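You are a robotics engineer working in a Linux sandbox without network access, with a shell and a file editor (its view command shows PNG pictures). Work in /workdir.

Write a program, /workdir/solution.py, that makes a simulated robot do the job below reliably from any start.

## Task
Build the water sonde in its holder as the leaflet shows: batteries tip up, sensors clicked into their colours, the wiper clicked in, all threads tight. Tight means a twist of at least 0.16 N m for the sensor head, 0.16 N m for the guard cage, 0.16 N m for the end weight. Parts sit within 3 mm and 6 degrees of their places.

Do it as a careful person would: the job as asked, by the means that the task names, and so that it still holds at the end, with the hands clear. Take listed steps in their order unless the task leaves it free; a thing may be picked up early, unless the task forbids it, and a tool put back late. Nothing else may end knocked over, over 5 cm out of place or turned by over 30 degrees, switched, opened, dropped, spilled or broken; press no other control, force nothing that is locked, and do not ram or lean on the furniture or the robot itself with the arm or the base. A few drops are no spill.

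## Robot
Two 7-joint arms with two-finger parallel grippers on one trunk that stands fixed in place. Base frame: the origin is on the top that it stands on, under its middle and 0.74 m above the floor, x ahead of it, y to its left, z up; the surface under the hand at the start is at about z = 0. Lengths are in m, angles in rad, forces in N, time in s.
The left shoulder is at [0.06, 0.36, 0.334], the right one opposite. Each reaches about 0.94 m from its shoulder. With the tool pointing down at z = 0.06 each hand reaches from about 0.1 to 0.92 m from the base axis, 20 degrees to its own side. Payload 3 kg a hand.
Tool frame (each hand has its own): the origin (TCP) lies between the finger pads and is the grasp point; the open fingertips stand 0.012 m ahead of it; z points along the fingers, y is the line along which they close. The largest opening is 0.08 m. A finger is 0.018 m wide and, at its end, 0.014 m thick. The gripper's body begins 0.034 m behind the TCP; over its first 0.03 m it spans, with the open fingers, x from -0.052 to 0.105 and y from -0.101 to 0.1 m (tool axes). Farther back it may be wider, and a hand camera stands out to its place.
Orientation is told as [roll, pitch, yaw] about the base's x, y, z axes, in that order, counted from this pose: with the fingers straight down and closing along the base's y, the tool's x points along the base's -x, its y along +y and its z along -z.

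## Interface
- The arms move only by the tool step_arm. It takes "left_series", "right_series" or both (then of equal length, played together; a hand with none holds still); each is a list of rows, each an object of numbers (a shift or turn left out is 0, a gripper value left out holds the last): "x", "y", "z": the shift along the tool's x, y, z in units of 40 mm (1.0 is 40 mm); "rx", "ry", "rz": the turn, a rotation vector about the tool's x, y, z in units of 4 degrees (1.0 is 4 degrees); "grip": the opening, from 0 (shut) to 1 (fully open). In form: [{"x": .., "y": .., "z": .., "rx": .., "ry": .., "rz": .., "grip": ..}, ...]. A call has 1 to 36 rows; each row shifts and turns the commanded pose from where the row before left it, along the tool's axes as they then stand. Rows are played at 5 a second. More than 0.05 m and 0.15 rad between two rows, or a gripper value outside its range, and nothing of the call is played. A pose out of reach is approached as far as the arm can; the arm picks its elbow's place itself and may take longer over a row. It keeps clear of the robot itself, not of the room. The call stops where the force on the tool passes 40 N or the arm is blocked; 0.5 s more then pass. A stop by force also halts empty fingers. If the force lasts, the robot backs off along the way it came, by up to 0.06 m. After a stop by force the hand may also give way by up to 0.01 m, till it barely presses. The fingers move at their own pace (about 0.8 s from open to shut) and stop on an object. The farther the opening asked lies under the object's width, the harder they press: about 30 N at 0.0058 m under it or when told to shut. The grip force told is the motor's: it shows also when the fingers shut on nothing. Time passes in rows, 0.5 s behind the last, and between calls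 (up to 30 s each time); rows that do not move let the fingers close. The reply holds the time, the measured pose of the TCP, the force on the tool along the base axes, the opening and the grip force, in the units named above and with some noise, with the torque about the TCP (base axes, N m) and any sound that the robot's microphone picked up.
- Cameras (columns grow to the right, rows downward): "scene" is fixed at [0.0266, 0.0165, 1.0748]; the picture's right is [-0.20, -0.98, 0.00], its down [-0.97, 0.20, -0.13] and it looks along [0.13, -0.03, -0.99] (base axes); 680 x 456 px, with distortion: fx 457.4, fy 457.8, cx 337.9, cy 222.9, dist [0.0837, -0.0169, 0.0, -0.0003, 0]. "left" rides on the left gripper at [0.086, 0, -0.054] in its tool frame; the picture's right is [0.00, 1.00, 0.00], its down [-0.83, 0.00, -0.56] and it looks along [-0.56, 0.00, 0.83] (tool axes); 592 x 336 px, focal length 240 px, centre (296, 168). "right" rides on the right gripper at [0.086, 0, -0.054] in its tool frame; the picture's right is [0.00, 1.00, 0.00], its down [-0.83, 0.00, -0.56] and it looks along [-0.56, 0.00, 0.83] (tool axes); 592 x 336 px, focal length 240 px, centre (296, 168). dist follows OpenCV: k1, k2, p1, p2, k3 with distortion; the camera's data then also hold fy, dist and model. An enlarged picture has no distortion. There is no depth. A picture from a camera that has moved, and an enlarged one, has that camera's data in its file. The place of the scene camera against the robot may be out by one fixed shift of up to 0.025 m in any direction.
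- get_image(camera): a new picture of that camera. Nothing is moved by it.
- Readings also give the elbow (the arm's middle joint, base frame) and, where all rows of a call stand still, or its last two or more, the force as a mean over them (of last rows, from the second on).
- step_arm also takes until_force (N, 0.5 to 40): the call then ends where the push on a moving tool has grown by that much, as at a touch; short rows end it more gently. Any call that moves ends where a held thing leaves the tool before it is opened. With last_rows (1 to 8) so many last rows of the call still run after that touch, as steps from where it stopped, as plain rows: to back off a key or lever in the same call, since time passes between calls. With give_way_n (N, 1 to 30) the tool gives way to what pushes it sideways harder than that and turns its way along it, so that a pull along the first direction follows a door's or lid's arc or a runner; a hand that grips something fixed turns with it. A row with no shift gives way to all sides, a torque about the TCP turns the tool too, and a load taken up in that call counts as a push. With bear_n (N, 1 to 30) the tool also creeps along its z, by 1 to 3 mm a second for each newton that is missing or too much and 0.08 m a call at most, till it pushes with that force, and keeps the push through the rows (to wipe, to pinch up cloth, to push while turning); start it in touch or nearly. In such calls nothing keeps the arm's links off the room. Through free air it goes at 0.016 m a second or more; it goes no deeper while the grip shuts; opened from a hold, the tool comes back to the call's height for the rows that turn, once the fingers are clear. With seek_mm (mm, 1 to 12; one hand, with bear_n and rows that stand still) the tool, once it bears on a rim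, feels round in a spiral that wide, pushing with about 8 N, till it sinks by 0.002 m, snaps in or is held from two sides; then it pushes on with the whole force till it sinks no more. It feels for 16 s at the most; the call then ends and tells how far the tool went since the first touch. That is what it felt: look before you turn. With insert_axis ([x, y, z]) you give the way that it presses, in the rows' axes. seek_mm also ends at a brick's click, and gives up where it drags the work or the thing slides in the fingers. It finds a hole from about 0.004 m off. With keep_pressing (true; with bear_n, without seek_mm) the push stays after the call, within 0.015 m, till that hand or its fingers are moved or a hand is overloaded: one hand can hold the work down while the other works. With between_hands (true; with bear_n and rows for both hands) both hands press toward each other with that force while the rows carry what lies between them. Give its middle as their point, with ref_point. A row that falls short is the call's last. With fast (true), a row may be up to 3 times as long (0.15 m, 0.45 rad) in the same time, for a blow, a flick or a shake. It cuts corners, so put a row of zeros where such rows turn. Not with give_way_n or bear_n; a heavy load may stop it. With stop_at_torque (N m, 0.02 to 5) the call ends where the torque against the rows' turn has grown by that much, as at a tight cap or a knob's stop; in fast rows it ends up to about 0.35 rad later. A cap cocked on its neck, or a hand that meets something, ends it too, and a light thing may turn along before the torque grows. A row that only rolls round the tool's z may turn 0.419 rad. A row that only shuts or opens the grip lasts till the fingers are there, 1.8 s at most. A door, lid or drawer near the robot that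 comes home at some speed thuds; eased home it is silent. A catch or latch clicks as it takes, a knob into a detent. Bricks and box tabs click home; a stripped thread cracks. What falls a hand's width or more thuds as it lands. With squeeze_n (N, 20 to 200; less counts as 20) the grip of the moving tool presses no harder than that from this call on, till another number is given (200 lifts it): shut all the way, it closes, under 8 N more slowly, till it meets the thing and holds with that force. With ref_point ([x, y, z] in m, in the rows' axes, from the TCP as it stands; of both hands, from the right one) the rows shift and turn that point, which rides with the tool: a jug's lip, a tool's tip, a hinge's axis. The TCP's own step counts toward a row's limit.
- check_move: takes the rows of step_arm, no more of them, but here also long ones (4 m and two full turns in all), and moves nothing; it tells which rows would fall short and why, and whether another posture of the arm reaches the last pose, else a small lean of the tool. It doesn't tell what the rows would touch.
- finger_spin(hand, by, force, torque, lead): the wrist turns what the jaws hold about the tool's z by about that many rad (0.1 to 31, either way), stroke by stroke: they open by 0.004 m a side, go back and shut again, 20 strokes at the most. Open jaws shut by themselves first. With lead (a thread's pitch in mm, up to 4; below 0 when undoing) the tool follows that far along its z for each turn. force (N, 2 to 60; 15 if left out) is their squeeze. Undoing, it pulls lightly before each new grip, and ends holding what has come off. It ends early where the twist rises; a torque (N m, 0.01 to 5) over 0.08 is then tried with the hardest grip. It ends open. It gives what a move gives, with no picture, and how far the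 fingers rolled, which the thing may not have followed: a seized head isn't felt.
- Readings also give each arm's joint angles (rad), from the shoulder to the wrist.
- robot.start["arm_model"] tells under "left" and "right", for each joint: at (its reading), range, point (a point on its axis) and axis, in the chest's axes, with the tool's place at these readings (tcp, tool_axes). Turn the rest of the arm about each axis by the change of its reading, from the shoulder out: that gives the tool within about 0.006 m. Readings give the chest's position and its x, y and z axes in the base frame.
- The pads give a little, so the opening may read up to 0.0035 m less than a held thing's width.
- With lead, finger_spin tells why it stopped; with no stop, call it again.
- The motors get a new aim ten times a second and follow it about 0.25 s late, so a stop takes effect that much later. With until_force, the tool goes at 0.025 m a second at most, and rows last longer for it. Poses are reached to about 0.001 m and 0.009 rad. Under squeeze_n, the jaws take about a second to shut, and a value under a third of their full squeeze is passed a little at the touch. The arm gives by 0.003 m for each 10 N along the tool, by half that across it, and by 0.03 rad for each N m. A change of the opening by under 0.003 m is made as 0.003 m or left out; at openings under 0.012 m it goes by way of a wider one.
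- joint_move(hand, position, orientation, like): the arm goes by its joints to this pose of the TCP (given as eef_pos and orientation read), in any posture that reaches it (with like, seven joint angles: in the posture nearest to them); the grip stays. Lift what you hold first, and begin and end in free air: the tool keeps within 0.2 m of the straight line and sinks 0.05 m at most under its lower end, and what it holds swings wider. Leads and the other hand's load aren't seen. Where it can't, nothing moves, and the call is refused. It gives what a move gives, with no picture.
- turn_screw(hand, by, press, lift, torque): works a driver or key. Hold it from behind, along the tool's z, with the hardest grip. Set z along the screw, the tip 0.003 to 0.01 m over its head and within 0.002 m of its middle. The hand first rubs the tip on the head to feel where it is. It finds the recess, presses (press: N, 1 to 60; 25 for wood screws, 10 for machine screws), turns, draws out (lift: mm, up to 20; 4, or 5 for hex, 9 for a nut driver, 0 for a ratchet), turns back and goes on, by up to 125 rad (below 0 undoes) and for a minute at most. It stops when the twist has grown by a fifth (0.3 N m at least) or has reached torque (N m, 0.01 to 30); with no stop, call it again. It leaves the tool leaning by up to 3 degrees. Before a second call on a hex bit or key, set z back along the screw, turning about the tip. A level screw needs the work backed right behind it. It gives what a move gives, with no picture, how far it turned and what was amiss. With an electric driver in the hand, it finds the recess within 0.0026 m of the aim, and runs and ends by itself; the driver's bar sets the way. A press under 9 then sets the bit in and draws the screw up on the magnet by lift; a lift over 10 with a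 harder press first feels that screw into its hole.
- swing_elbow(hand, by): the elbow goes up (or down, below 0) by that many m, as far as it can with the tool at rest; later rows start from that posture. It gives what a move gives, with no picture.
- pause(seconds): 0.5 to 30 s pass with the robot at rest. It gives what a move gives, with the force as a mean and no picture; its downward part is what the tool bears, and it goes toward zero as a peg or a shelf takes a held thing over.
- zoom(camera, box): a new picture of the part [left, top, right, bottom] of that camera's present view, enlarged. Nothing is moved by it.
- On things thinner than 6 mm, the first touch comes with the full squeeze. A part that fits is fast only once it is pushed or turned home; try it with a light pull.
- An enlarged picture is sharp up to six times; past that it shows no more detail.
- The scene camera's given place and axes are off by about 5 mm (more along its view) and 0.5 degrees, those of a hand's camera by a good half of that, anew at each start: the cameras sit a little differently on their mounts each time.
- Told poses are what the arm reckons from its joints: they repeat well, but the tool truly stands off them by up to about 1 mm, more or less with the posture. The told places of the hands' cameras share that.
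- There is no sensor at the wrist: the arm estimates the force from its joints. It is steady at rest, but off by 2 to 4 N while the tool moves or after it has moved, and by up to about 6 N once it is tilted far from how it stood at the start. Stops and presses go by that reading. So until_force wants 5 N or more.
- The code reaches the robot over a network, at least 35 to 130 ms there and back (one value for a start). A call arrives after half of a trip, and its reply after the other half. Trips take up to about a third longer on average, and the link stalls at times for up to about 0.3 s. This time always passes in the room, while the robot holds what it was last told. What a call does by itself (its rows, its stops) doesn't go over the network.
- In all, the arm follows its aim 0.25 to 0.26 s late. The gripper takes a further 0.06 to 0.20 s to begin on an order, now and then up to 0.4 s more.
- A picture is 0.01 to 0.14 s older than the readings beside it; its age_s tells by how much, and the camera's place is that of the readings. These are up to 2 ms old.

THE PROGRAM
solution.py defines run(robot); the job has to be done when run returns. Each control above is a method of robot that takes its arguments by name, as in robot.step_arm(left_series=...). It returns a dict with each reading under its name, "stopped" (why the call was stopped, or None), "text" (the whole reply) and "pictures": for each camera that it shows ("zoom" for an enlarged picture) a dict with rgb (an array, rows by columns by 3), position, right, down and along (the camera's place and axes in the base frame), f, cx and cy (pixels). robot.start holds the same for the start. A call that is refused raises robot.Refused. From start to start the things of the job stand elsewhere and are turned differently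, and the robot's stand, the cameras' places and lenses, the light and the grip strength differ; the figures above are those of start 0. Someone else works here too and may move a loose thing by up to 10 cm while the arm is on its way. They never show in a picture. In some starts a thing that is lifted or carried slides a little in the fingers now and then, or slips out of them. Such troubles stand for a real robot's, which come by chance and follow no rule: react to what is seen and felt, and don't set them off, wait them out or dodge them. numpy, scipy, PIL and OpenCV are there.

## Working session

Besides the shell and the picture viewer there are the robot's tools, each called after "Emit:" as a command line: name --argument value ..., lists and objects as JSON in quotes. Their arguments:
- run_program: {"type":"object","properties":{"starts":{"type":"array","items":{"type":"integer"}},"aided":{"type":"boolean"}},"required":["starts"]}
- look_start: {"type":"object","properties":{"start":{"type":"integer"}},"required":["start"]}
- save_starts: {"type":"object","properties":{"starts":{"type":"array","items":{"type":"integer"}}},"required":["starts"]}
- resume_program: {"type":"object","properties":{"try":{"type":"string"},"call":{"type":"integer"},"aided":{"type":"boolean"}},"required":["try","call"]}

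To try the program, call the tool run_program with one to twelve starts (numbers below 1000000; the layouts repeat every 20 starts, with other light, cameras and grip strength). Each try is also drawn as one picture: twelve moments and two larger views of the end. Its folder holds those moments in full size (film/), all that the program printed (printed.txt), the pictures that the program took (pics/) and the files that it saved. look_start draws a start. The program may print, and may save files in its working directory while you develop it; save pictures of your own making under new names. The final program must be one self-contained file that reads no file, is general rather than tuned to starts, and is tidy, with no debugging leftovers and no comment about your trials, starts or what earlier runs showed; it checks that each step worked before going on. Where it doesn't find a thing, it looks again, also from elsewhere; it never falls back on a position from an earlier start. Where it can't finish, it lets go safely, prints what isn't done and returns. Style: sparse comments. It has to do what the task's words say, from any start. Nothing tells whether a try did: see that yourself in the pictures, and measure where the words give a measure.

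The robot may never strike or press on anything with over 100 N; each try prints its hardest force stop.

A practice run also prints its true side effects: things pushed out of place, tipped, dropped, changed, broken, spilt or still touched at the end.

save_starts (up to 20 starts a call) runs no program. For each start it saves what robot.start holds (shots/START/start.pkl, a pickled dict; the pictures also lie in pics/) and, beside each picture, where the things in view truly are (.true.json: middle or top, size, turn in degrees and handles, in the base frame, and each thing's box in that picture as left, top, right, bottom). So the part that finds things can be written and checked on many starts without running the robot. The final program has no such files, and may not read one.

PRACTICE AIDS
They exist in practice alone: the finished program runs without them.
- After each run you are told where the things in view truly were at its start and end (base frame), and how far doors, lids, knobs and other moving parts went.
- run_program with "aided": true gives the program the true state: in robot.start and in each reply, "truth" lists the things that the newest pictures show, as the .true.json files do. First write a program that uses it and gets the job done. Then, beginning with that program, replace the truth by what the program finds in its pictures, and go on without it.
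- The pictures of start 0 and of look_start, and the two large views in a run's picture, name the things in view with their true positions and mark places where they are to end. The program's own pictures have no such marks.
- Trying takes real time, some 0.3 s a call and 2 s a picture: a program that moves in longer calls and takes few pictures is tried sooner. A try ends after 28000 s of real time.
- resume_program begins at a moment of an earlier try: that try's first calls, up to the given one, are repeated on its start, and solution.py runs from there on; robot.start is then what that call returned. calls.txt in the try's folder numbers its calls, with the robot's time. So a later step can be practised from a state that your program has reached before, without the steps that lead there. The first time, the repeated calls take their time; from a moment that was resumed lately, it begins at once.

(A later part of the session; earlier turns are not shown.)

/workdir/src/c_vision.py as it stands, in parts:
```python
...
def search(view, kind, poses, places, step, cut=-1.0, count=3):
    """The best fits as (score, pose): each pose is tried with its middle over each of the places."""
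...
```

```bash
cd /workdir && cat src/c_vision.py; for f in build.py hooks.py resume.py ed.py lg.sh fits.py f1.py; do echo "#### $f"; cat dev/$f; done
```

```text
# ---------------------------------------------------------------- pictures

# Mean and spread of red - green, blue - green and brightness, on a logit scale and counted from the mat's.
PALETTE = {"mat": ((0.0, 0.0, -0.1), (0.085, 0.075, 0.6)),
           "black": ((0.39, 0.36, -1.7), (0.14, 0.14, 0.65)),
           "grey": ((0.39, 0.31, 0.55), (0.11, 0.12, 0.7)),
           "blue": ((-0.35, 1.15, -1.1), (0.3, 0.35, 0.8)),
           "green": ((-0.68, -0.48, -1.1), (0.3, 0.25, 0.8)),
           "red": ((1.8, 0.29, -0.8), (0.55, 0.14, 0.8)),
           "yellow": ((0.58, -1.05, 0.0), (0.14, 0.5, 0.9)),
           "orange": ((1.35, -0.8, 0.05), (0.35, 0.35, 0.9))}
LOOKS = {**{name: k for k, name in enumerate(PALETTE)}, "white": 2, "plain": len(PALETTE), "any": -1}
UNSURE = 0.25


class View:
    """A picture without distortion, with the place of its camera."""

    def __init__(self, rgb, eye, f, centre):
        self.rgb, self.eye, self.f, self.centre = rgb, eye, f, np.array(centre, float)
        self.size = np.array(rgb.shape[1::-1])
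        self.hidden = np.zeros(rgb.shape[:2], np.uint8)
        self.hidden[[0, -1]] = self.hidden[:, [0, -1]] = 1
        self.screens = []

    @classmethod
    def of(cls, picture):
        axes = Rotation.from_matrix(np.array([picture["right"], picture["down"], picture["along"]]).T)
        return cls(picture["rgb"], Pose(picture["position"], axes.as_matrix()), picture["f"],
                   (picture["cx"] - 0.5, picture["cy"] - 0.5))

    def project(self, points):
        seen = self.eye.local(points)
        return seen[..., :2] / np.maximum(seen[..., 2:], 1e-3) * self.f + self.centre

    def rays(self, pixels):
        return np.insert((pixels - self.centre) / self.f, 2, 1, -1) @ self.eye.r.T

    def cells(self, places, offsets=np.zeros((1, 3))):
        """The flat index of the pixel on which each offset from each place falls."""
        x, y, z = np.float32(self.eye.local(places).T)[:, :, None] + np.float32((offsets @ self.eye.r).T)[:, None]
        scale = np.float32(self.f) / np.maximum(z, np.float32(1e-3))
        column, row = (np.clip(a * scale + np.float32(c + 0.5), 0, np.float32(n - 1)).astype(np.int32)
                       for a, c, n in zip((x, y), self.centre, self.size))
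        return row * np.int32(self.size[0]) + column

    def hide(self, points, grow=0.0):
        """Leave the outline of these points out of later searches."""
        points = points[self.eye.local(points)[:, 2] > 0.01]
        if len(points) > 2:
            hull = cv2.convexHull(np.clip(self.project(points), -9000, 9000).astype(np.int32))
            cv2.fillConvexPoly(self.hidden, hull, 1)
            width = 2 * grow * self.f / self.eye.local(points)[:, 2].mean()
            cv2.polylines(self.hidden, [hull], True, 1, max(1, int(width)))

    def without(self, outlines):
        """A twin of the view in which these are hidden as well."""
        twin = copy.copy(self)
        twin.odds, twin.tones, twin.hidden = self.odds, self.tones, self.hidden.copy()
        for points in outlines:
            twin.hide(points, 0.002)
        return twin

    @cached_property
    def tones(self):
        rgb = cv2.GaussianBlur(self.rgb.astype(np.float32), (0, 0), 0.8)
        return np.log((rgb + 15) / (285 - rgb))

    @cached_property
    def odds(self):
        """For each pixel, how likely each of the looks is, from 0 to 255."""
        red, green, blue = self.tones.reshape(-1, 3).T
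        marks = np.stack([red - green, blue - green, (red + green + blue) / 3])
        some = marks[:, ::23][:, self.hidden.ravel()[::23] == 0]
        mat = some[:, (some[0] < -0.15) & (some[1] < 0) & (abs(some[0] + some[1] + 0.85) < 0.45)]
        marks -= np.float32(np.median(mat, 1) if mat.size > 0.03 * some.size else [-0.39, -0.32, np.median(marks[2])])[:, None]
        fits = np.empty((len(PALETTE) + 1, marks.shape[1]), np.float32)
        for fit, (mean, spread) in zip(fits, PALETTE.values()):
            near = 1 / (1 + sum(((mark - m) / s) ** 2 for mark, m, s in zip(marks, mean, spread)) / 6)
            fit[:] = near * (near * near) ** 2
        fits[-1] = fits[LOOKS["black"]] + fits[LOOKS["grey"]]
        fits *= 255 / fits[:-1].sum(0)
        return fits.astype(np.uint8)


def table_view(tiles):
    """Joins pictures from one place into a view straight down, at a millimetre a pixel on the table."""
    eye, size = Pose(tiles[0].eye.p, np.array([-Y, -X, -Z]).T), (1100, 900)
    whole = View(np.zeros((size[1], size[0], 3), np.uint8), eye, eye.p[2] / MM, (550, 860 - eye.p[0] / MM))
    whole.hidden[:] = 1
    corners = np.float32([[0, 0], [1, 0], [1, 1], [0, 1]]) * np.float32(size)
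    for tile in tiles:
        warp = cv2.getPerspectiveTransform(np.float32(tile.project(eye.p + whole.rays(corners))), corners)
        inside = cv2.warpPerspective(1 - tile.hidden, warp, size, flags=cv2.INTER_NEAREST) > 0
        whole.rgb[inside] = cv2.warpPerspective(tile.rgb, warp, size)[inside]
        whole.hidden[inside] = 0
    whole.hidden[[0, -1]] = whole.hidden[:, [0, -1]] = 1
    return whole


# ---------------------------------------------------------------- finding things by their colours

class Stencil:
    """Sample points of a thing as one view would show it: their colours, and pairs that straddle its edges.

    What lies under the height cut is taken as hidden.
    """

    def __init__(self, view, kind, pose, step, cut):
        pixels = view.project(pose(kind.skin[::3]))
        pitch = step * view.f / max(view.eye.local(pose(kind.middle))[2], 0.03)
        low, high = pixels.min(0) - 3 * pitch, pixels.max(0) + 3 * pitch
        pitch = max(pitch, (high - low).max() / 110)
        grid = np.stack(np.meshgrid(*[np.arange(a, b, pitch) for a, b in zip(low, high)]), -1)
        rays = view.rays(grid.reshape(-1, 2))
        depth, index = cast(kind.solids, pose.local(view.eye.p), rays @ pose.r)
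        index[view.eye.p[2] + rays[:, 2] * depth < cut] = -1
        looks = np.array([LOOKS[s.colour] for s in kind.solids] + [-2])[index]
        rng = np.random.default_rng(0)

        def points(cells, at):
            return view.eye.p + rays[cells] * depth[at, None] - pose.p

        self.groups = []
        for look in np.unique(looks[looks >= 0]):
            cells = rng.permutation(np.flatnonzero(looks == look))
            self.groups.append((look, points(cells[:36], cells[:36]), (len(cells) / (looks >= 0).sum()) ** 0.7))
        number = np.arange(len(looks)).reshape(grid.shape[:2])
        a = np.concatenate([number[2:].ravel(), number[:, 2:].ravel()])
        b = np.concatenate([number[:-2].ravel(), number[:, :-2].ravel()])
        a, b = np.where(looks[a] > looks[b], [a, b], [b, a])
        straddle = rng.permutation(np.flatnonzero((looks[a] >= 0) & (looks[a] != looks[b])))[:60]
        self.pairs = points(a[straddle], a[straddle]), points(b[straddle], a[straddle])
        self.around = (2 * self.pairs[1] - self.pairs[0])[index[b[straddle]] < 0]
        self.ground = [LOOKS["mat"]] + [LOOKS["plain"]] * (cut > 0)

    def scores(self, view, places, quick=False):
        """How well the thing fits at each place, from 0 to 1. A quick look skips places that lack a main colour."""
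        hidden, tones = view.hidden.ravel(), view.tones.reshape(-1, 3)
        result, live = np.zeros(len(places)), np.arange(len(places))
        if not self.groups or len(self.pairs[0]) == 0:
            return result
        for count, least in ((5, 0.15), (16, 0.3)) if quick else ():
            for look, points, weight in self.groups:
                if weight > 0.3:
                    live = live[view.odds[look][view.cells(places[live], points[:count])].mean(1) > 255 * least]
        places, logs = places[live], 0.0
        for look, points, weight in self.groups:
            cells = view.cells(places, points)
            logs += weight * np.log(np.where(hidden[cells], UNSURE, view.odds[look][cells] / 255).mean(1) + 0.02)
        colour = np.exp(logs / sum(weight for _, _, weight in self.groups))
        inner, outer = (view.cells(places, points) for points in self.pairs)
        change = abs(tones[inner] - tones[outer])
        contrast = np.minimum(np.maximum(np.maximum(change[..., 0], change[..., 1]), change[..., 2]) / 0.35, 1) ** 2
        contrast = np.where(hidden[inner] | hidden[outer], UNSURE, contrast).mean(1) + 0.02
        around = view.cells(places, self.around)
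        ground = np.where(hidden[around], 0.6, sum(view.odds[look][around] / 255 for look in self.ground))
        result[live] = (colour * contrast) ** 0.6 * ((ground.sum(1) + 1) / (around.shape[1] + 1)) ** 0.35
        return result


def grid_round(middle, reach, step):
    line = np.arange(-np.ceil(reach / step), np.ceil(reach / step) + 1) * step
    grid = np.stack(np.broadcast_arrays(line[:, None], line, 0.0), -1).reshape(-1, 3)
    return middle + grid[np.linalg.norm(grid, axis=1) <= reach + step / 2]


def search(view, kind, poses, places, step, cut=-1.0, count=3):
    """The best fits as (score, pose): each pose is tried with its middle over each of the places."""
    far = max(norm(view.eye.p - places.mean(0)), 0.1)
    patches = np.unique(np.round((places[:, :2] - places[:, :2].mean(0)) / (0.3 * far)), axis=0, return_inverse=True)[1].ravel()
    found = []
    for patch in range(patches.max() + 1):
        here = places[patches == patch]
        for pose in poses:
            feet = (here - pose.r @ kind.middle) * [1, 1, 0] + Z * pose.p[2]
            scores = Stencil(view, kind, Pose(feet.mean(0), pose.r), step * 0.6, cut).scores(view, feet, quick=True)
            for _ in range(min(count, 3)):
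                best = scores.argmax()
                if scores[best] > 0.2:
                    found.append((scores[best], Pose(feet[best], pose.r)))
                scores[np.linalg.norm(feet - feet[best], axis=1) < 3 * step] = 0
    chosen = []
    for score, pose in sorted(found, key=lambda fit: -fit[0]):
        twins = [p for p in chosen if norm(p(kind.middle) - pose(kind.middle)) < 3 * step and angle(p.axis, pose.axis) < 1]
        if not twins and len(chosen) < count:
            chosen.append(pose)
    return sorted((polish(view, kind, pose, step, cut) for pose in chosen), key=lambda fit: -fit[0])


def polish(view, kind, pose, step, cut):
    turns = kind.period > 0 or abs(pose.axis[2]) < 0.9
    score = 0.0
    for part in (0.5, 0.25):
        fits = []
        for yaw in np.array([-1, 0, 1] if turns else [0]) * min(0.3, 1.2 * step / kind.size) * part:
            tried = pose.turned(turn(Z * yaw), pose(kind.middle))
            feet = grid_round(tried.p, 2.3 * step * part, step * part)
            scores = Stencil(view, kind, tried, min(step * 0.45, 0.0025), cut).scores(view, feet)
            fits.append((scores.max(), Pose(feet[scores.argmax()], tried.r)))
        score, pose = max(fits, key=lambda fit: fit[0])
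    return score, pose


# ---------------------------------------------------------------- measuring things by their edges

def outline(view, kind, pose):
    """Edge points of the thing that the view shows, in the thing's frame, and their directions."""
    eye = pose.local(view.eye.p)
    edges = [solid.edges(eye) for solid in kind.solids if solid.sharp]
    points, along = (np.vstack(part) for part in zip(*edges))
    seen = cast(kind.bodies, eye, points - eye, 0.25 * MM)[0] >= 1
    for solids, place in view.screens:
        seen &= cast(solids, place.local(view.eye.p), (pose(points) - view.eye.p) @ place.r, -0.7 * MM)[0] >= 1
    pixels = view.project(pose(points))
    seen &= ((pixels > 5) & (pixels < view.size - 6)).all(1)
    return points[seen], along[seen]


def colour_match(view, kind, pose, pixels, normals, spots):
    """How well each spot would do as the edge, by the colours that the thing has on either side of it."""
    match, looks = 1.0, np.array([LOOKS[solid.colour] for solid in kind.solids] + [-1])
    for side in (-2.0 * normals, 2.0 * normals):
        look = looks[cast(kind.solids, pose.local(view.eye.p), view.rays(pixels + side) @ pose.r)[1], None]
        x, y = np.moveaxis(np.clip(np.round(spots + side[:, None]), 0, view.size - 1).astype(int), 2, 0)
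        match = match * np.where(look < 0, 1, np.clip(view.odds[look, y * view.size[0] + x] / 150, 0.03, 1))
    return match


def edge_offsets(view, kind, pose, points, along, reach):
    """For each point: the edge's normal in the picture (per mm), how far off the edge is (mm), and its weight."""
    pixels = view.project(pose(points))
    scale = view.f * MM / view.eye.local(pose(points))[:, 2]
    normals = unit(view.project(pose(points + 1e-4 * along)) - pixels)[:, ::-1] * [1, -1]
    span = np.ceil(reach * scale.mean())
    steps = np.arange(-span - 1.5, span + 2, 0.5)
    spots = (pixels[:, None] + steps[:, None] * normals[:, None]).astype(np.float32)
    profile = cv2.remap(view.tones, spots[..., 0], spots[..., 1], cv2.INTER_LINEAR, borderMode=cv2.BORDER_REPLICATE)
    slope = np.linalg.norm(profile[:, 2:] - profile[:, :-2], axis=2)
    peaks = (slope[:, 1:-1] >= slope[:, :-2]) & (slope[:, 1:-1] >= slope[:, 2:])
    peaks = peaks * colour_match(view, kind, pose, pixels, normals, spots[:, 2:-2])
    k = (peaks * slope[:, 1:-1] * np.exp(-0.5 * (steps[2:-2] / span) ** 2)).argmax(1) + 1
    i = np.arange(len(k))
    before, top, after = slope[i, k - 1], slope[i, k], slope[i, k + 1]
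    offsets = steps[k + 1] + 0.25 * (before - after) / np.minimum(before - 2 * top + after, -1e-6)
    return normals / scale[:, None], offsets / scale, peaks[i, k - 1] * np.minimum(top / 0.16, 1) ** 2


def fit_edges(views, kind, pose, slack, frame=None, reach=3.0, mount_slack=None):
    """Fits a thing's edges; slack tells how far it may shift (mm) and turn (degrees) along the frame's axes.

    Returns the pose, the share of its edges that were found there and, with mount_slack, the cameras' common error.
    """
    slack = np.concatenate([slack, np.zeros(6) if mount_slack is None else mount_slack]) * np.repeat([MM, np.pi / 180] * 2, 3)
    free = np.flatnonzero(slack)
    eyes, state, share = [view.eye for view in views], np.zeros(12), 0.0
    frame = frame or Pose(pose(kind.middle))

    def apply(x):
        for view, eye in zip(views, eyes):
            view.eye = eye @ Pose(x[6:9], turn(x[9:]))
        return pose.turned(turn(frame.r @ x[3:6]), frame.p).moved(frame.r @ x[:3])

    for span in (reach, reach * 0.7, max(reach * 0.4, 1.0), 0.8, 0.6, 0.6):
        rows, offsets, weights = [], [], []
        for view in views:
            placed = apply(state)
            points, along = outline(view, kind, placed)
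            if len(points) > 3:
                pixels = view.project(placed(points))
                normals, offset, weight = edge_offsets(view, kind, placed, points, along, span)
                shifts = [view.project(apply(state + 1e-3 * slack * np.eye(12)[k])(points)) - pixels for k in free]
                rows.append((np.array(shifts) * normals).sum(2).T / 1e-3)
                offsets.append(offset)
                weights.append(weight)
        if not rows:
            break
        rows, offsets, weights, change = np.vstack(rows), np.hstack(offsets), np.hstack(weights), np.zeros(len(free))
        for _ in range(6):
            w = weights / (1 + ((offsets - rows @ change) / (0.3 * span)) ** 2) ** 2 / 0.5 ** 2
            change = np.linalg.solve(rows.T @ (rows * w[:, None]) + np.eye(len(free)),
                                     rows.T @ (w * offsets) - state[free] / slack[free])
        state[free] += change * slack[free]
        share = float((np.sqrt(weights) * (abs(offsets - rows @ change) < 0.35)).mean())
    return apply(state), share, Pose(state[6:9], turn(state[9:]))
#### build.py
import glob,sys
s=''.join(open(f).read() for f in sorted(glob.glob('/workdir/src/[a-z]_*.py')))
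for extra in sys.argv[1:]:
    if ':' in extra:
        run,n=extra.split(':'); s+=f"\nSTATE = {sorted(glob.glob(f'/workdir/runs/{run}/state_{int(n):04d}_*'))[0]!r}\n"+open('/workdir/dev/resume.py').read()
    else: s+=open(f'/workdir/dev/{extra}.py').read()
open('/workdir/solution.py','w').write(s); compile(s,'s','exec'); print(len(s.splitlines()),'lines')
#### hooks.py


# ================= dev hooks =================
import pickle, time, functools, traceback
np.set_printoptions(precision=1, suppress=True, linewidth=200)
_LOG = open('log.txt', 'w'); _FITS = open('fits.pkl', 'wb'); _S = dict(n=0, depth=0, truth=None, pic=0, job=None)
_KN = {'battery housing':HOUSING,'green battery':BATTERY,'drying capsule':CAPSULE,'sensor head':HEAD,'acidity sensor':SENSORS[0],'conductivity sensor':SENSORS[1],'oxygen sensor':SENSORS[2],'turbidity sensor':SENSORS[3],'wiper':WIPER,'guard cage':CAGE,'end weight':WEIGHT}
def _log(*a):
    j = _S['job']; print(f"[{_S['n']} {j.link.readings['clock'] if j else 0:.0f}s]", *a, file=_LOG, flush=True)
_call = Link.call
def _spy(self, control, **a):
    try: r = _call(self, control, **a)
    except Refused as e: _log('REFUSED', control, str(e)[:200], np.array(a.get('position', 0)) * 1e3, np.array(a.get('like', 0))); raise
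    _S['n'] += 1
    if control == 'zoom': _S['truth'] = r.get('truth'); _S['pic'] += 1
    elif control != 'pause':
        h = a.get('hand') or ('left' if 'left_series' in a else 'right')
        rows = a.get(h + '_series', [])
        if r['stopped'] or r.get('heard') or any('rz' in x and len(x) == 1 and x['rz'] > 0 for x in rows) or 'seek_mm' in a:
            _log('   ', h[0], control, len(rows), {k: v for k, v in a.items() if k in ('until_force','seek_mm','stop_at_torque')} or '', 'p', np.array(r[h+'_eef_pos'])*1e3, 'F', np.array(r[h+'_force']), 'Mz', r[h+'_moment'][2], 'q7', r[h+'_joint angles'][6], 'w', r[h+'_width'], 'g', r[h+'_grip_force'], (r['stopped'] or '').replace('the force on the tool changed by as much as','TOUCH').replace('stopped in ','')[:60], r.get('heard') or '')
    return r
Link.call = _spy
def _terr(kind, pose):
    T = [x for x in _S['truth'] or [] if _KN.get(x['name']) is kind]
    if not T: return ''
    m = pose(kind.middle); x = min(T, key=lambda x: norm(m - x['centre']))
    return f"err {(m - x['centre'])*1e3} tilt {np.degrees(angle(pose.axis, Z)):.1f}/{x['tilt']} yaw {np.degrees(pose.yaw):.0f}/{x['yaw']:.0f}"
def _kname(kind): return next((k for k, v in _KN.items() if v is kind), 'holder')
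_fit = fit_edges
def fit_edges(views, kind, pose, slack, frame=None, **k):
    r = _fit(views, kind, pose, slack, frame, **k)
    if not _S.get('quiet'):
        _log('  fit', _S['pic'], _kname(kind), f'{r[1]:.2f} moved', (r[0](kind.middle) - pose(kind.middle))*1e3, _terr(kind, r[0])); _dump(views, kind, pose, r[0])
    else: _S['quiet'].append(round(r[1], 2))
    return r
def _dump(views, kind, before, after, **k):
    names = {id(kk.bodies): n for n, kk in _KN.items()}
    pickle.dump(dict(pic=_S['pic'], kind=_kname(kind), before=(before.p, before.r), after=(after.p, after.r), truth=_S['truth'], **k,
        views=[(v.eye.p, v.eye.r, v.f, v.centre, [([(type(s).__name__, s.centre, s.half) for s in so], p.p, p.r) for so, p in v.screens]) for v in views]), _FITS); _FITS.flush()
_held = fit_held
def fit_held(views, arm, part):
    _S['quiet'] = [0]; b = part.hold
    try: _held(views, arm, part)
    finally: sh = _S.pop('quiet')[1:]
    _log('  held', _S['pic'], part.name, sh[:7], 'hold', part.hold.p*1e3, 'd', (part.hold.p - b.p)*1e3, 'deg', np.degrees(rotvec(part.hold.r @ b.r.T)), _terr(part.kind, arm.pose @ part.hold))
    _dump(views, part.kind, arm.pose @ b, arm.pose @ part.hold, tool=(arm.pose.p, arm.pose.r))
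def _wrap(cls, name, show=None):
    f = getattr(cls, name)
    @functools.wraps(f)
    def g(self, *a, **k):
        t = time.process_time(); arg = ' '.join(getattr(x, 'name', '') for x in a).strip()
        if show is None: _log(name, arg)
        try: r = f(self, *a, **k)
        except Trouble as e:
            if not getattr(e, 'seen', 0): _log('!! TROUBLE in', name, ':', e); e.seen = 1
            raise
        if show: _log(' ', name, arg, show(r), f'cpu {time.process_time()-t:.1f}')
        return r
    setattr(cls, name, g)
def _way(w): return f"{w.arm.name} end {w.end.p*1e3} yaw {np.degrees(np.arctan2(-w.end.r[1,0],-w.end.r[0,0])):.0f} cost {w.cost:.2f} q {w.q}"
for _n in 'build search survey calibrate hand_over screw unscrew press_home finish put_down'.split(): _wrap(Job, _n)
for _n in 'fetch insert'.split(): _wrap(Job, _n, False)
_wrap(Job, 'plan_pick', lambda r: _way(r[0]) + str(r[1]))
_wrap(Job, 'plan_strokes', lambda r: _way(r[0]) + f' sweep {r[1]:.1f}')
_wrap(Job, 'plan_handover', lambda r: _way(r[1]) + f' giver {r[0]}')
_wrap(World, 'best', lambda r: f'{r[0]:.2f} ' + ('' if r[1] is None else f'{r[1].p*1e3} up {r[1].axis[2]:.0f}'))
_init = Job.__init__
def _i(self, robot): _init(self, robot); _S['job'] = self
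Job.__init__ = _i
_prep = Job.prepare
def _p(self):
    _prep(self)
    pickle.dump(([(None if t.pose is None else (t.pose.p, t.pose.r), t.kind.length, t.name) for t in self.world.things], self.link.model, [a.q for a in self.arms]), open('world.pkl', 'wb'))
Job.prepare = _p
_KINDS = [HOLDER, HOUSING, CAPSULE, BATTERY, HEAD, *SENSORS, WIPER, CAGE, WEIGHT, *BLOCKS, LEAFLET]
_CLS = {c.__name__: c for c in (Pose, Thing, World, Way, Arm, Link, Chain, View, Job)}
class _P(pickle.Pickler):
    def persistent_id(self, o):
        if isinstance(o, Kind): return ('kind', [k is o for k in _KINDS].index(True))
        if isinstance(o, type) and o in _CLS.values(): return ('cls', o.__name__)
        if o is _S.get('robot'): return ('robot', 0) if o is not None else None
        if o is _S['job'].link.readings: return ('readings', 0)
class _U(pickle.Unpickler):
    def persistent_load(self, i): return {'kind': lambda: _KINDS[i[1]], 'cls': lambda: _CLS[i[1]], 'robot': lambda: _S['robot'], 'readings': lambda: _S['robot'].start}[i[0]]()
def _save(tag):
    j = _S['job']; rgb = {k: (v.rgb, v.hidden) for k, v in j.link.cameras.items()}
    for v in j.link.cameras.values(): v.rgb, v.hidden = np.zeros(v.rgb.shape, 'u1')[:1, :1], None
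    _P(open(f"state_{_S['n']:04d}_{tag.replace(' ', '_')}.pkl", 'wb')).dump((j, {k: v[0].shape for k, v in rgb.items()}))
    for k, v in j.link.cameras.items(): v.rgb, v.hidden = rgb[k]
def _load(path):
    j, shapes = _U(open(path, 'rb')).load(); _S['job'] = j; _S['n'] = int(path.split('state_')[1][:4])
    for k, v in j.link.cameras.items(): v.rgb = np.zeros(shapes[k], 'u1')
    return j
def _saving(name):
    f = getattr(Job, name)
    def g(self, *a, **k):
        _save(name + '_' + next(x.name for x in a if isinstance(x, Thing))); return f(self, *a, **k)
    setattr(Job, name, g)
for _n in ('build', 'insert', 'screw'): _saving(_n)
_run = run
def run(robot):
    _S['robot'] = robot
    try: _run(robot)
    except Exception: _log(traceback.format_exc()); raise
    finally: _log('END cpu', round(time.process_time()))
#### resume.py

# ================= dev resume =================
def _resume(robot):
    job = _load(STATE)
    try: (EXPERIMENT if 'EXPERIMENT' in globals() else Job.assemble)(job)
    except Trouble as t: print('Stopped', t)
    if 'EXPERIMENT' not in globals(): job.finish(); print([p.name for p in job.world.parts if not p.built])
_run = _resume
#### ed.py
def sub(f,a,b,n=1):
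    f='/workdir/'+f; s=open(f).read(); assert s.count(a)==n,(f,a,s.count(a)); open(f,'w').write(s.replace(a,b))
#### lg.sh
#!/bin/bash
# lg.sh run from-pattern lines : compact log
f=/workdir/runs/$1/log.txt
n=$(grep -n -m1 "$2" $f | cut -d: -f1)
tail -n +$n $f | python3 -c "
import sys,re
run=[]
for l in sys.stdin:
    m=re.search(r'step_arm 1  p.* Mz (\S+) q7',l)
    if m: run.append(m.group(1)); continue
    if run: print('      steps Mz',*run); run=[]
    l=re.sub(r'\s+',' ',l); l=re.sub(r'\((left|right) hand\): ','',l); l=l.replace('was asked; the commanded pose now','').replace('step_arm ','').replace(\"{'until_force': \",'uf').replace(\"{'stop_at_torque': \",'tq').replace('the torque grew by the amount asked; the','TORQUE')
    l=re.sub(r' cpu \S+','',l)
    print(l[:${4:-170}])
" | grep -v "${5:-^$}" | head -${3:-60}
#### fits.py
exec(open('/workdir/dev/load.py').read())
KN = {'battery housing':HOUSING,'green battery':BATTERY,'drying capsule':CAPSULE,'sensor head':HEAD,'acidity sensor':SENSORS[0],'conductivity sensor':SENSORS[1],'oxygen sensor':SENSORS[2],'turbidity sensor':SENSORS[3],'wiper':WIPER,'guard cage':CAGE,'end weight':WEIGHT,'holder':HOLDER}
def records(run):
    f=open(f'/workdir/runs/{run}/fits.pkl','rb'); out=[]
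    while 1:
        try: r=pickle.load(f); r['run']=run; out.append(r)
        except EOFError: return out
def views_of(r):
    pics=sorted(glob.glob(f"/workdir/runs/{r['run']}/pics/*_zoom.png"),key=lambda s:int(s.split('/')[-1].split('_')[0]))
    n=len(r['views']); out=[]
    for k,(p,R,f,c,scr) in enumerate(r['views']):
        rgb=cv2.imread(pics[r['pic']-n+k])[...,::-1].copy()
        v=View(rgb,Pose(p,R),f,c)
        for so,pp,rr in scr:
            sol=[]
            for t,ce,ha in so:
                s=object.__new__(Drum if t=='Drum' else Box); s.centre,s.half=ce,ha; sol.append(s)
            v.screens.append((sol,Pose(pp,rr)))
        out.append(v)
    return out
#### f1.py
exec(open('/workdir/dev/fits.py').read())
run=sys.argv[1]; want=[int(a) for a in sys.argv[2:]]; ims=[]
for r in records(run):
    if r['pic'] in want and ('tool' in r or len([x for x in records(run) if x['pic']==r['pic']])==1):
        for v in views_of(r):
            im=v.rgb[...,::-1].copy(); im=cv2.resize(im,None,fx=1,fy=1)
            draw(im,v,KN[r['kind']],Pose(*r['before']),(0,255,255),10); draw(im,v,KN[r['kind']],Pose(*r['after']),(0,0,255),10)
            cv2.putText(im,str(r['pic']),(5,20),0,.7,(255,0,255),2); ims.append(im)
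sheet(ims,2,1.0)
```

```bash
cd /workdir && ls runs pics v data | head -100; cat dev/load.py; dev/lg.sh 025_start1 "build wiper" 70 190
```

```text
data:
20.pkl
21.pkl
22.pkl
23.pkl
24.pkl
25.pkl
colours.pkl
h40.pkl
h42.pkl
h44.pkl
h45.pkl
h48.pkl
h53.pkl

pics:

runs:
002_start0
003_start0
004_start0
005_start3
006_start16
006_start7
007_start27
008_start10
009_start16
010_start16
011_start16
012_start16
013_start16
014_start16
015_start16
016_start16
018_start20
018_start21
018_start22
018_start23
018_start24
018_start25
019_start16
020_start16
021_start40
021_start42
021_start44
021_start45
021_start48
021_start53
022_start1
022_start6
022_start9
023_start1
023_start6
023_start9
024_start1
024_start6
024_start9
025_start1
025_start9
026_start1

v:
a.png
b.png
l0.png
l1.png
l2.png
m.png
m1.png
n.png
sc0.png
sc1.png
sc2.png
sc3.png
sc4.png
import pickle,time,glob,sys
for f in sorted(glob.glob('/workdir/src/[a-z]_*.py')): exec(compile(open(f).read(),f,'exec'))
np.set_printoptions(precision=2,suppress=True,linewidth=160)
def sheet(ims,cols=3,sc=1,name='m'):
    H=max(i.shape[0] for i in ims);W=max(i.shape[1] for i in ims)
    o=np.zeros((-(-len(ims)//cols)*H,cols*W,3),'u1')
    for k,i in enumerate(ims): o[k//cols*H:k//cols*H+i.shape[0],k%cols*W:k%cols*W+i.shape[1]]=i
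    cv2.imwrite(f'/workdir/v/{name}.png',cv2.resize(o,None,fx=sc,fy=sc,interpolation=cv2.INTER_AREA))
def draw(im,view,kind,pose,col=(0,0,255),r=12):
    pts,_=outline(view,kind,pose)
    for p in view.project(pose(pts)): cv2.circle(im,tuple((p*16).astype(int).tolist()),r,col,-1,cv2.LINE_AA,4)
def classes(v):
    cols=np.array([(90,140,90),(0,0,0),(220,220,220),(255,60,0),(0,255,0),(0,0,255),(0,255,255),(0,140,255)])
    return ((v.odds[:-1].T/255.)@cols).reshape(*v.rgb.shape).astype('u1')
[1111 1558s] build wiper 
[1111 1558s] plan_pick wiper right end [ 461. -526.2 14.8] yaw 18 cost 1.13 q [-0.3 0.2 -0.1 2.5 -0.2 0.6 -0.5](0.0, (0, 12), 0.02) 
[1118 1571s] best wiper 0.81 [ 482.6 -518.3 4.8] up 0 
[1118 1571s] fit 68 wiper 0.52 moved [-0.5 0.9 0. ] err [-0.3 0.2 -0.1] tilt 88.7/88 yaw -70/-71 
[1122 1580s] hand_over right wiper 
[1122 1580s] plan_handover right wiper left end [ 387. -201. 222.1] yaw -146 cost 0.70 q [ 1.1 0.1 -0. 2.3 -0.1 0.3 -1.4] giver [-0.3 0.3 0.2 2.4 0.8 1.5 0.4] 
[1131 1594s] held 70 wiper [0.42, 0.29, 0.3, 0.4, 0.21, 0.15] hold [-25.5 0. 5.4] d [-1. 0. 0.4] deg [-0.1 0.4 0.1] err [-1. 0.8 0.1] tilt 28.1/28 yaw -146/-145 
[1142 1611s] held 71 wiper [0.26, 0.23, 0.24, 0.15, 0.13, 0.13] hold [ 1. 0. 94.2] d [ 1. 0. -0.8] deg [0. 0.6 0.3] err [0.5 0.5 0.5] tilt 0.5/0 yaw -164/-164 
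[1142 1611s] fit 71 sensor head 0.67 moved [1.1 0.8 0. ] err [0.5 0.7 0.4] tilt 0.0/0 yaw -164/-164 
[1145 1616s] held 72 wiper [0.36, 0.44, 0.2, 0.15, 0.21, 0.29] hold [10.3 -0.4 93.7] d [ 9.2 -0.4 -0.5] deg [ 0.1 5.6 -1.7] err [4. 1.8 0.8] tilt 5.6/1 yaw -162/-163 
[1145 1616s] fit 72 sensor head 0.78 moved [-0.3 0.1 0. ] err [0.2 0.8 0.4] tilt 0.0/0 yaw -164/-164 
[1148 1619s] l 8 uf8} p [380.4 -99.1 223.2] F [0.6 1.8 1.4] Mz -0.14 q7 -2.032 w 0.0128 row 5 TOUCH  l 
[1150 1620s] held 73 wiper [0.36, 0.32, 0.27, 0.13, 0.24, 0.12] hold [10.1 -0.7 93.3] d [-0.2 -0.3 -0.4] deg [ 0. -0.1 -1. ] err [3.1 1.5 0.8] tilt 0.6/5 yaw -163/-165 
[1150 1620s] fit 73 sensor head 0.82 moved [-0.3 0.3 0. ] err [-0.1 1. 0.4] tilt 0.0/0 yaw -164/-164 
[1155 1626s] l 8 uf8} p [379.9 -99.4 223.2] F [ 0.7 2.7 -0.1] Mz -0.13 q7 -2.03 w 0.0129 row 5 TOUCH  l 
[1156 1643s] l 5 {'seek_mm': 5} p [380.1 -94.5 220.7] F [ 1.2 -0.2 7.3] Mz -0.12 q7 -2.04 w 0.0132 
[1158 1644s] held 74 wiper [0.21, 0.15, 0.14, 0.12, 0.11, 0.18] hold [ 9.7 -0.8 90.9] d [-0.3 -0. -2.4] deg [-0. -0.1 -0. ] err [2.8 1.8 1.1] tilt 0.6/4 yaw -164/-153 
[1158 1644s] fit 74 sensor head 0.84 moved [-0.1 -0.2 0. ] err [-0.2 0.8 0.4] tilt 0.0/0 yaw -163/-163 
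[1163 1649s] l 7 uf8} p [379.1 -99.5 220.5] F [1.9 1.9 1.1] Mz -0.19 q7 -2.021 w 0.0131 row 3 TOUCH  l 
[1164 1666s] l 5 {'seek_mm': 5} p [383.8 -97.3 217.3] F [-0.1 2.7 9. ] Mz -0.25 q7 -2.03 w 0.0131 
[1164 1666s] !! TROUBLE in insert : the wiper does not go in 
[1168 1671s] held 75 wiper [0.12, 0.11, 0.14, 0.12, 0.1, 0.09] hold [ 9.7 -0.8 88.6] d [-0.1 -0. -2.3] deg [-0. 0. -0.1] err [4.6 3. 0.6] tilt 0.1/7 yaw -163/-150 
[1168 1671s] fit 75 sensor head 0.69 moved [0.1 0.2 0. ] err [0.9 1. 0.4] tilt 0.0/0 yaw -163/-163 
[1170 1675s] l 17 uf8} p [ 379.5 -100. 259.2] F [0.6 1.4 1.4] Mz -0.12 q7 -2.009 w 0.0131 row 11 TOUCH  
[1171 1675s] held 76 wiper [0.16, 0.13, 0.19, 0.14, 0.09, 0.12] hold [ 9.4 -0.8 87.9] d [-0.3 -0. -0.7] deg [ 0. -0.2 -0.1] err [5.6 2.4 0.8] tilt 0.2/8 yaw -163/-150 
[1171 1675s] fit 76 sensor head 0.84 moved [-0. -0. 0.] err [0.9 1. 0.4] tilt 0.0/0 yaw -163/-163 
[1173 1678s] l 23 uf8} p [380.2 -99.4 259. ] F [0.1 1.7 0.5] Mz -0.22 q7 -2.005 w 0.0131 row 3 TOUCH  l 
[1175 1680s] held 77 wiper [0.08, 0.07, 0.08, 0.15, 0.13, 0.15] hold [ 0.6 -0.9 92.1] d [-8.7 -0.1 4.2] deg [ 0. -5.6 0. ] err [14.9 2. -9.4] tilt 5.6/29 yaw -163/-154 
[1175 1680s] fit 77 sensor head 0.08 moved [-0. -0.6 0. ] err [16.9 1.4 -2.6] tilt 0.0/12 yaw -163/-163 
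[1180 1685s] l 13 uf8} p [380.1 -99.6 240.6] F [1.5 1.7 1.3] Mz -0.23 q7 -1.918 w 0.0134 row 3 TOUCH  l 
[1181 1702s] l 5 {'seek_mm': 5} p [379.4 -93.6 240.1] F [-0.7 -0.4 9.4] Mz -0.28 q7 -1.936 w 0.013 
[1183 1704s] held 78 wiper [0.12, 0.12, 0.09, 0.09, 0.12, 0.07] hold [ 0.6 -0.9 92.2] d [-0.1 -0. 0.1] deg [-0. -0.1 -0. ] err [14.9 4.9 -7.6] tilt 0.1/23 yaw -163/-155 
[1183 1704s] fit 78 sensor head 0.09 moved [ 0.1 -0.6 0. ] err [13. 0.4 -2.6] tilt 0.0/9 yaw -163/-163 
[1188 1709s] l 12 uf8} p [379.2 -99.5 237.5] F [1.6 3.1 3.2] Mz -0.25 q7 -1.908 w 0.013 row 3 TOUCH  l 
[1189 1720s] l 5 {'seek_mm': 5} p [386.8 -97.8 214.5] F [0.9 2.3 1.3] Mz -0.04 q7 -1.925 w 0.013 row 5 it sank and bears again, or is held from 
[1191 1724s] press_home left wiper 
[1195 1731s] l 18 uf8} p [379.8 -99.7 229.3] F [-1. 2.4 0.7] Mz -0.16 q7 -1.873 w 0.0 row 14 TOUCH  
[1196 1734s] l 16 uf28} p [ 380. -100.2 228.9] F [0.5 0.9 2.3] Mz -0.29 q7 -1.871 w 0.0 row 15 TOUCH  
[1197 1736s] !! TROUBLE in press_home : the wiper stands 6 mm too high 
[1197 1736s] plan_pick wiper left end [379.9 -99. 217.9] yaw -163 cost 0.51 q [ 1. 0.1 -0. 2.1 -0. 1. -1.9](0.0, (0, 0), 0.02) 
[1203 1746s] !! TROUBLE in fetch : the fingers missed the wiper 
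[1205 1750s] plan_pick wiper left end [379.9 -99. 217.9] yaw -163 cost 0.51 q [ 1. 0.1 -0. 2.1 -0. 1. -1.9](0.0, (0, 0), 0.02) 
[1210 1759s] !! TROUBLE in fetch : the fingers missed the wiper 
[1212 1763s] plan_pick wiper left end [379.9 -99. 217.9] yaw -163 cost 0.51 q [ 1. 0.1 -0. 2.1 -0. 1. -1.9](0.0, (0, 0), 0.02) 
[1217 1772s] !! TROUBLE in fetch : the fingers missed the wiper 
[1219 1776s] plan_pick wiper left end [379.9 -99. 217.9] yaw -163 cost 0.51 q [ 1. 0.1 -0. 2.1 -0. 1. -1.9](0.0, (0, 0), 0.02) 
[1224 1785s] l 3 p [379.5 -99.2 217.6] F [-0.6 1.5 -1. ] Mz -0.01 q7 -1.866 w 0.0 thud 
[1224 1785s] !! TROUBLE in fetch : the fingers missed the wiper 
[1226 1789s] plan_pick wiper left end [379.9 -99. 217.9] yaw -163 cost 0.51 q [ 1. 0.1 -0. 2.1 -0. 1. -1.9](0.0, (0, 0), 0.02) 
[1231 1798s] !! TROUBLE in fetch : the fingers missed the wiper 
[1233 1802s] plan_pick wiper left end [379.9 -99. 217.9] yaw -163 cost 0.51 q [ 1. 0.1 -0. 2.1 -0. 1. -1.9](0.0, (0, 0), 0.02) 
[1238 1811s] !! TROUBLE in fetch : the fingers missed the wiper 
[1240 1815s] !! TROUBLE in build : the wiper could not be fitted 
[1240 1815s] finish 
[1243 1823s] END 
```

View /workdir/start0/pics/000_scene.png

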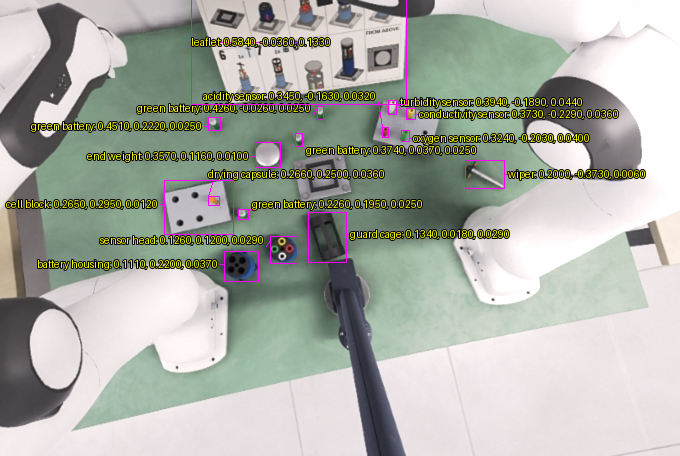

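```bash
cd /workdir && python3 dev/f1.py 025_start1 70 71 72 73 && python3 -c "
import cv2;print(cv2.imread('v/m.png').shape)"
```

```text
(1008, 1184, 3)
```

View /workdir/v/m.png

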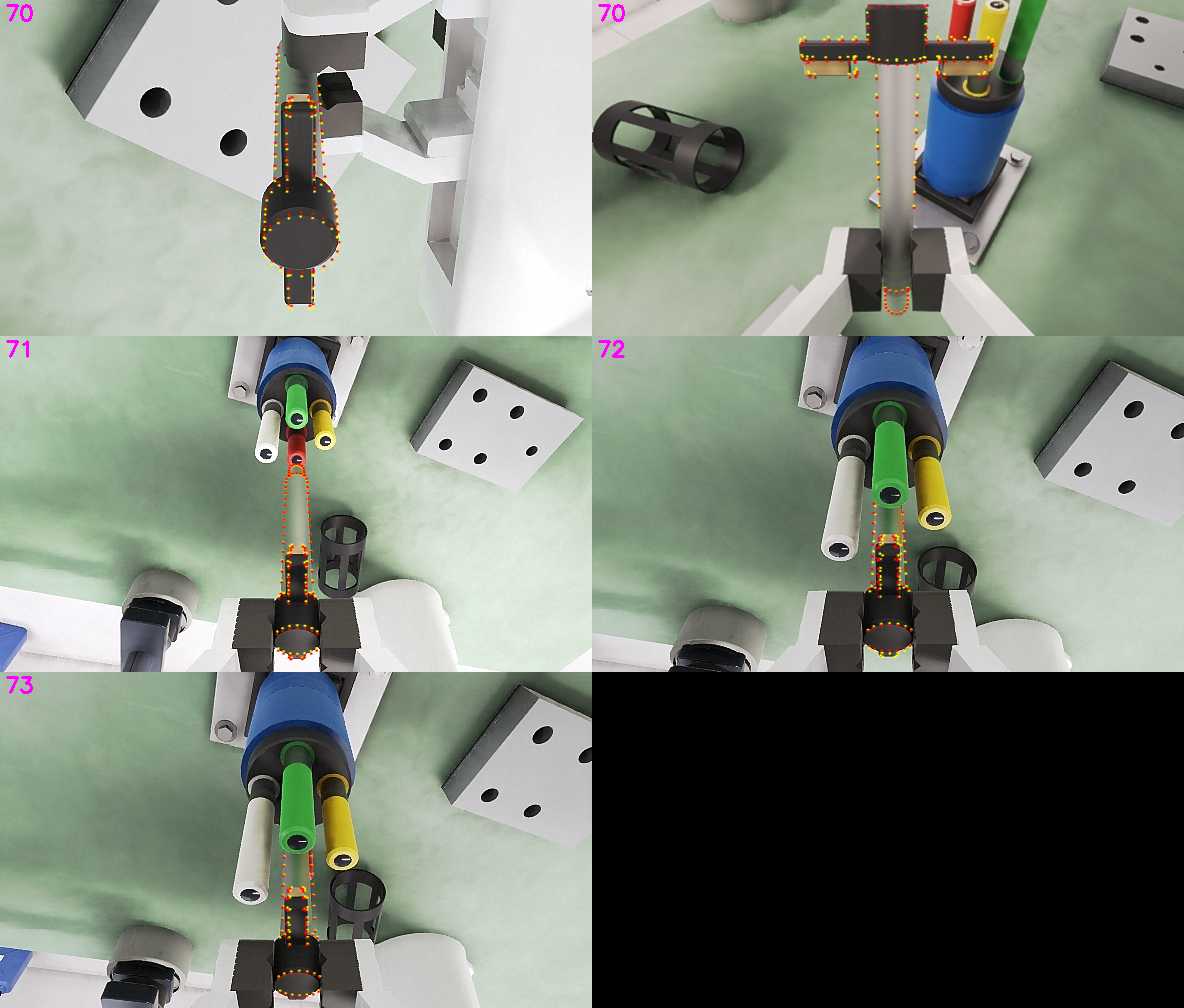

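```bash
cd /workdir && grep -l finger_spin runs/*/calls.txt; grep -h -i "spin" runs/*/printed.txt | cut -c1-330 | head -30; for r in 025_start1 025_start9 024_start9; do ls -l --time-style=full-iso runs/$r | awk '{print $7,$9}' | head -12; done; tail -12 runs/026_start1/calls.txt | cut -c1-250
```

```text
runs/011_start16/calls.txt
runs/013_start16/calls.txt
runs/014_start16/calls.txt
runs/015_start16/calls.txt
runs/016_start16/calls.txt
runs/026_start1/calls.txt
 
00:00:00.000000000 calls.txt
23:44:32.707065630 film
00:00:00.000000000 film.png
23:42:39.623060224 fits.pkl
23:44:00.932763682 log.txt
23:42:39.460784460 pics
23:44:00.932763682 printed.txt
23:15:57.189353623 solution.py
23:16:56.922986473 world.pkl
 
00:00:00.000000000 calls.txt
23:46:31.235071296 film
00:00:00.000000000 film.png
23:37:40.867045942 fits.pkl
23:45:58.741035150 log.txt
23:45:39.002242387 pics
23:45:58.741035150 printed.txt
23:15:56.585367503 solution.py
23:17:24.046574820 world.pkl
 
00:00:00.000000000 calls.txt
23:08:05.630961074 film
00:00:00.000000000 film.png
23:07:41.606959926 fits.pkl
23:07:46.770960172 log.txt
23:07:41.333543371 pics
23:07:46.770960172 printed.txt
22:49:06.239320434 solution.py
22:50:42.130970103 world.pkl
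353 542.4 s step_arm
354 543.2 s step_arm
355 544.1 s step_arm
356 544.9 s step_arm
357 545.1 s get_image
358 546.5 s step_arm
359 558.1 s finger_spin
360 558.3 s get_image
361 570.3 s finger_spin
362 570.5 s get_image
363 582.6 s finger_spin
364 582.8 s get_image
```

```bash
cd /workdir && grep -h " held " runs/02[345]*/log.txt | python3 -c "
import sys,re,numpy as np
for l in sys.stdin:
    m=re.search(r'held (\d+) (.*?) \[(.*?)\] hold \[(.*?)\] d \[(.*?)\] deg \[(.*?)\] err \[(.*?)\] (.*)',l)
    if not m: continue
    d=np.fromstring(m[5],sep=' ');g=np.fromstring(m[6],sep=' ');e=np.fromstring(m[7],sep=' ')
    if m[2]!='wiper' and (abs(d).max()>2 or abs(g[:2]).max()>2 or abs(e).max()>1.8): print(m[1],m[2],m[3],'d',d,'deg',g,'err',e,m[8])
"; grep -h -i "left the" runs/02[345]*/log.txt | grep TROUBLE | cut -c1-120
```

```text
33 drying capsule 0.59, 0.67, 0.47, 0.35, 0.58, 0.4 d [ 6.4  0.3 -2.1] deg [-0.2  6.1 -0. ] err [-0.3 -3.6  1.1] tilt 5.8/0 yaw 105/-102
34 drying capsule 0.64, 0.65, 0.77, 0.6, 0.64, 0.73 d [-7.1  0.2  1.7] deg [-0.1 -7.1  0. ] err [-0.9 -0.9  0.7] tilt 7.0/6 yaw 106/-102
48 sensor head 0.74, 0.73, 0.41, 0.31, 0.29, 0.26 d [ 0.5  0.1 -2. ] deg [-0.1  0.3 -0.3] err [-0.5  0.4  1.9] tilt 0.3/0 yaw -1/-1
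51 sensor head 0.77, 0.76, 0.45, 0.39, 0.31, 0.31 d [-0.  -0.3 -0.6] deg [-0.1 -0.  -0.1] err [0.1 0.2 2.1] tilt 0.2/0 yaw -1/-1
54 sensor head 0.75, 0.72, 0.72, 0.35, 0.34, 0.28 d [ 0.3 -0.2  0.1] deg [-0.   0.3 -0.4] err [-0.   0.5  2.3] tilt 0.4/0 yaw -1/-1
60 sensor head 0.75, 0.75, 0.44, 0.37, 0.29, 0.28 d [-0.  -0.2 -0.2] deg [-0.   0.1  0. ] err [-0.3  0.4  2.1] tilt 0.2/0 yaw -2/-3
37 battery 0.7, 0.78, 0.41, 0.34, 0.39, 0.22 d [ 4.8 -0.1 -0.3] deg [0.  5.8 0. ] err [-0.4 -2.   0.2] tilt 5.6/1 yaw 90/-102
38 battery 0.75, 0.73, 0.75, 0.5, 0.46, 0.36 d [ 0.5  0.1 -0.3] deg [-0.1  0.4 -0. ] err [-0.2 -2.7 -0. ] tilt 0.5/4 yaw 90/-102
49 sensor head 0.73, 0.73, 0.39, 0.32, 0.31, 0.27 d [-0.1 -0.3 -2.1] deg [0.1 0.1 0.4] err [-0.5  1.   2. ] tilt 0.1/0 yaw 15/15
51 sensor head 0.35, 0.28, 0.25, 0.75, 0.63, 0.47 d [ 0.2 -0.5  6. ] deg [ 0.   0.2 -8.7] err [ 0.3 -0.2  2.1] tilt 0.1/0 yaw 24/24
54 sensor head 0.73, 0.72, 0.64, 0.32, 0.3, 0.26 d [ 1.9 -0.1 -0.6] deg [-0.1  2.7 -0.4] err [0.4 0.6 1.6] tilt 2.9/3 yaw 16/16
43 drying capsule 0.6, 0.66, 0.37, 0.39, 0.5, 0.25 d [ 5.5  0.1 -1. ] deg [-0.1  5.3 -0. ] err [ 2.  -1.9  1.6] tilt 5.3/1 yaw 134/-113
44 drying capsule 0.68, 0.7, 0.69, 0.56, 0.49, 0.41 d [ 1.  -0.3 -0.1] deg [0.1 0.9 0. ] err [ 3.2 -3.   1. ] tilt 0.6/5 yaw 135/-112
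52 battery 0.74, 0.86, 0.38, 0.35, 0.46, 0.09 d [ 4.8 -0.1 -0.5] deg [0.1 5.6 0. ] err [-1.4 -0.   0.3] tilt 5.3/2 yaw -0/-129
53 battery 0.82, 0.75, 0.79, 0.59, 0.48, 0.44 d [ 0.2 -0.1 -0.4] deg [0.1 0.  0. ] err [-2.2 -0.6  0.9] tilt 0.2/4 yaw 0/-128
56 battery 0.69, 0.76, 0.57, 0.38, 0.44, 0.33 d [ 5.2  0.2 -0.7] deg [-0.1  6.1 -0. ] err [ 0.4 -2.   0.4] tilt 6.1/1 yaw 90/84
57 battery 0.7, 0.73, 0.68, 0.55, 0.47, 0.3 d [ 0.7 -0.1  0.1] deg [0.1 0.6 0. ] err [ 0.7 -1.9 -0.1] tilt 0.8/4 yaw 90/84
42 drying capsule 0.49, 0.6, 0.26, 0.44, 0.5, 0.46 d [ 5.3  0.1 -1.1] deg [-0.1  5.1 -0. ] err [2.1 0.4 1.1] tilt 5.2/0 yaw 180/-46
43 drying capsule 0.48, 0.53, 0.59, 0.34, 0.35, 0.32 d [-6.  0.  1.] deg [-0.  -5.8  0. ] err [-0.6  0.1 -0.5] tilt 5.8/5 yaw 180/-46
59 sensor head 0.26, 0.22, 0.29, 0.74, 0.73, 0.7 d [-0.8 -0.6  6.1] deg [-0.1  0.1 -2. ] err [-0.4  0.7  1.7] tilt 0.1/0 yaw 47/48
65 sensor head 0.67, 0.39, 0.78, 0.35, 0.29, 0.31 d [-3.  -0.5 -0.6] deg [ 0.5 -4.3  1.7] err [-0.5  0.7  1.1] tilt 4.6/4 yaw 59/58
37 battery 0.67, 0.75, 0.48, 0.33, 0.41, 0.17 d [ 5.1 -0.2 -0.4] deg [0.1 6.  0. ] err [-0.5 -2.1  0.6] tilt 6.0/1 yaw 91/172
38 battery 0.79, 0.54, 0.74, 0.46, 0.33, 0.31 d [ 0.2  0.1 -0.6] deg [-0.1  0.1 -0. ] err [-0.1 -2.3  0.9] tilt 0.2/5 yaw 91/172
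57 red sensor 0.82, 0.21, 0.32, 0.25, 0.15, 0.31 d [ 0.2 -0.6 -2.6] deg [ 0.3  0.5 -0. ] err [0.7 0.  1.3] tilt 0.7/0 yaw 1/-50
58 red sensor 0.82, 0.53, 0.52, 0.26, 0.33, 0.31 d [ 0.3  0.1 -0.4] deg [-0.1  0.4  0. ] err [ 0.5 -0.5  2.2] tilt 0.6/0 yaw 1/-50
60 red sensor 0.65, 0.31, 0.32, 0.33, 0.21, 0.29 d [-0.3  0.3 -3.3] deg [-0.1 -0.  -0. ] err [ 0.4 -0.8  2.1] tilt 0.1/0 yaw -122/-173
[159 265s] !! TROUBLE in fetch : the battery left the right hand
[917 1651s] !! TROUBLE in fetch : the guard cage left the right hand
```

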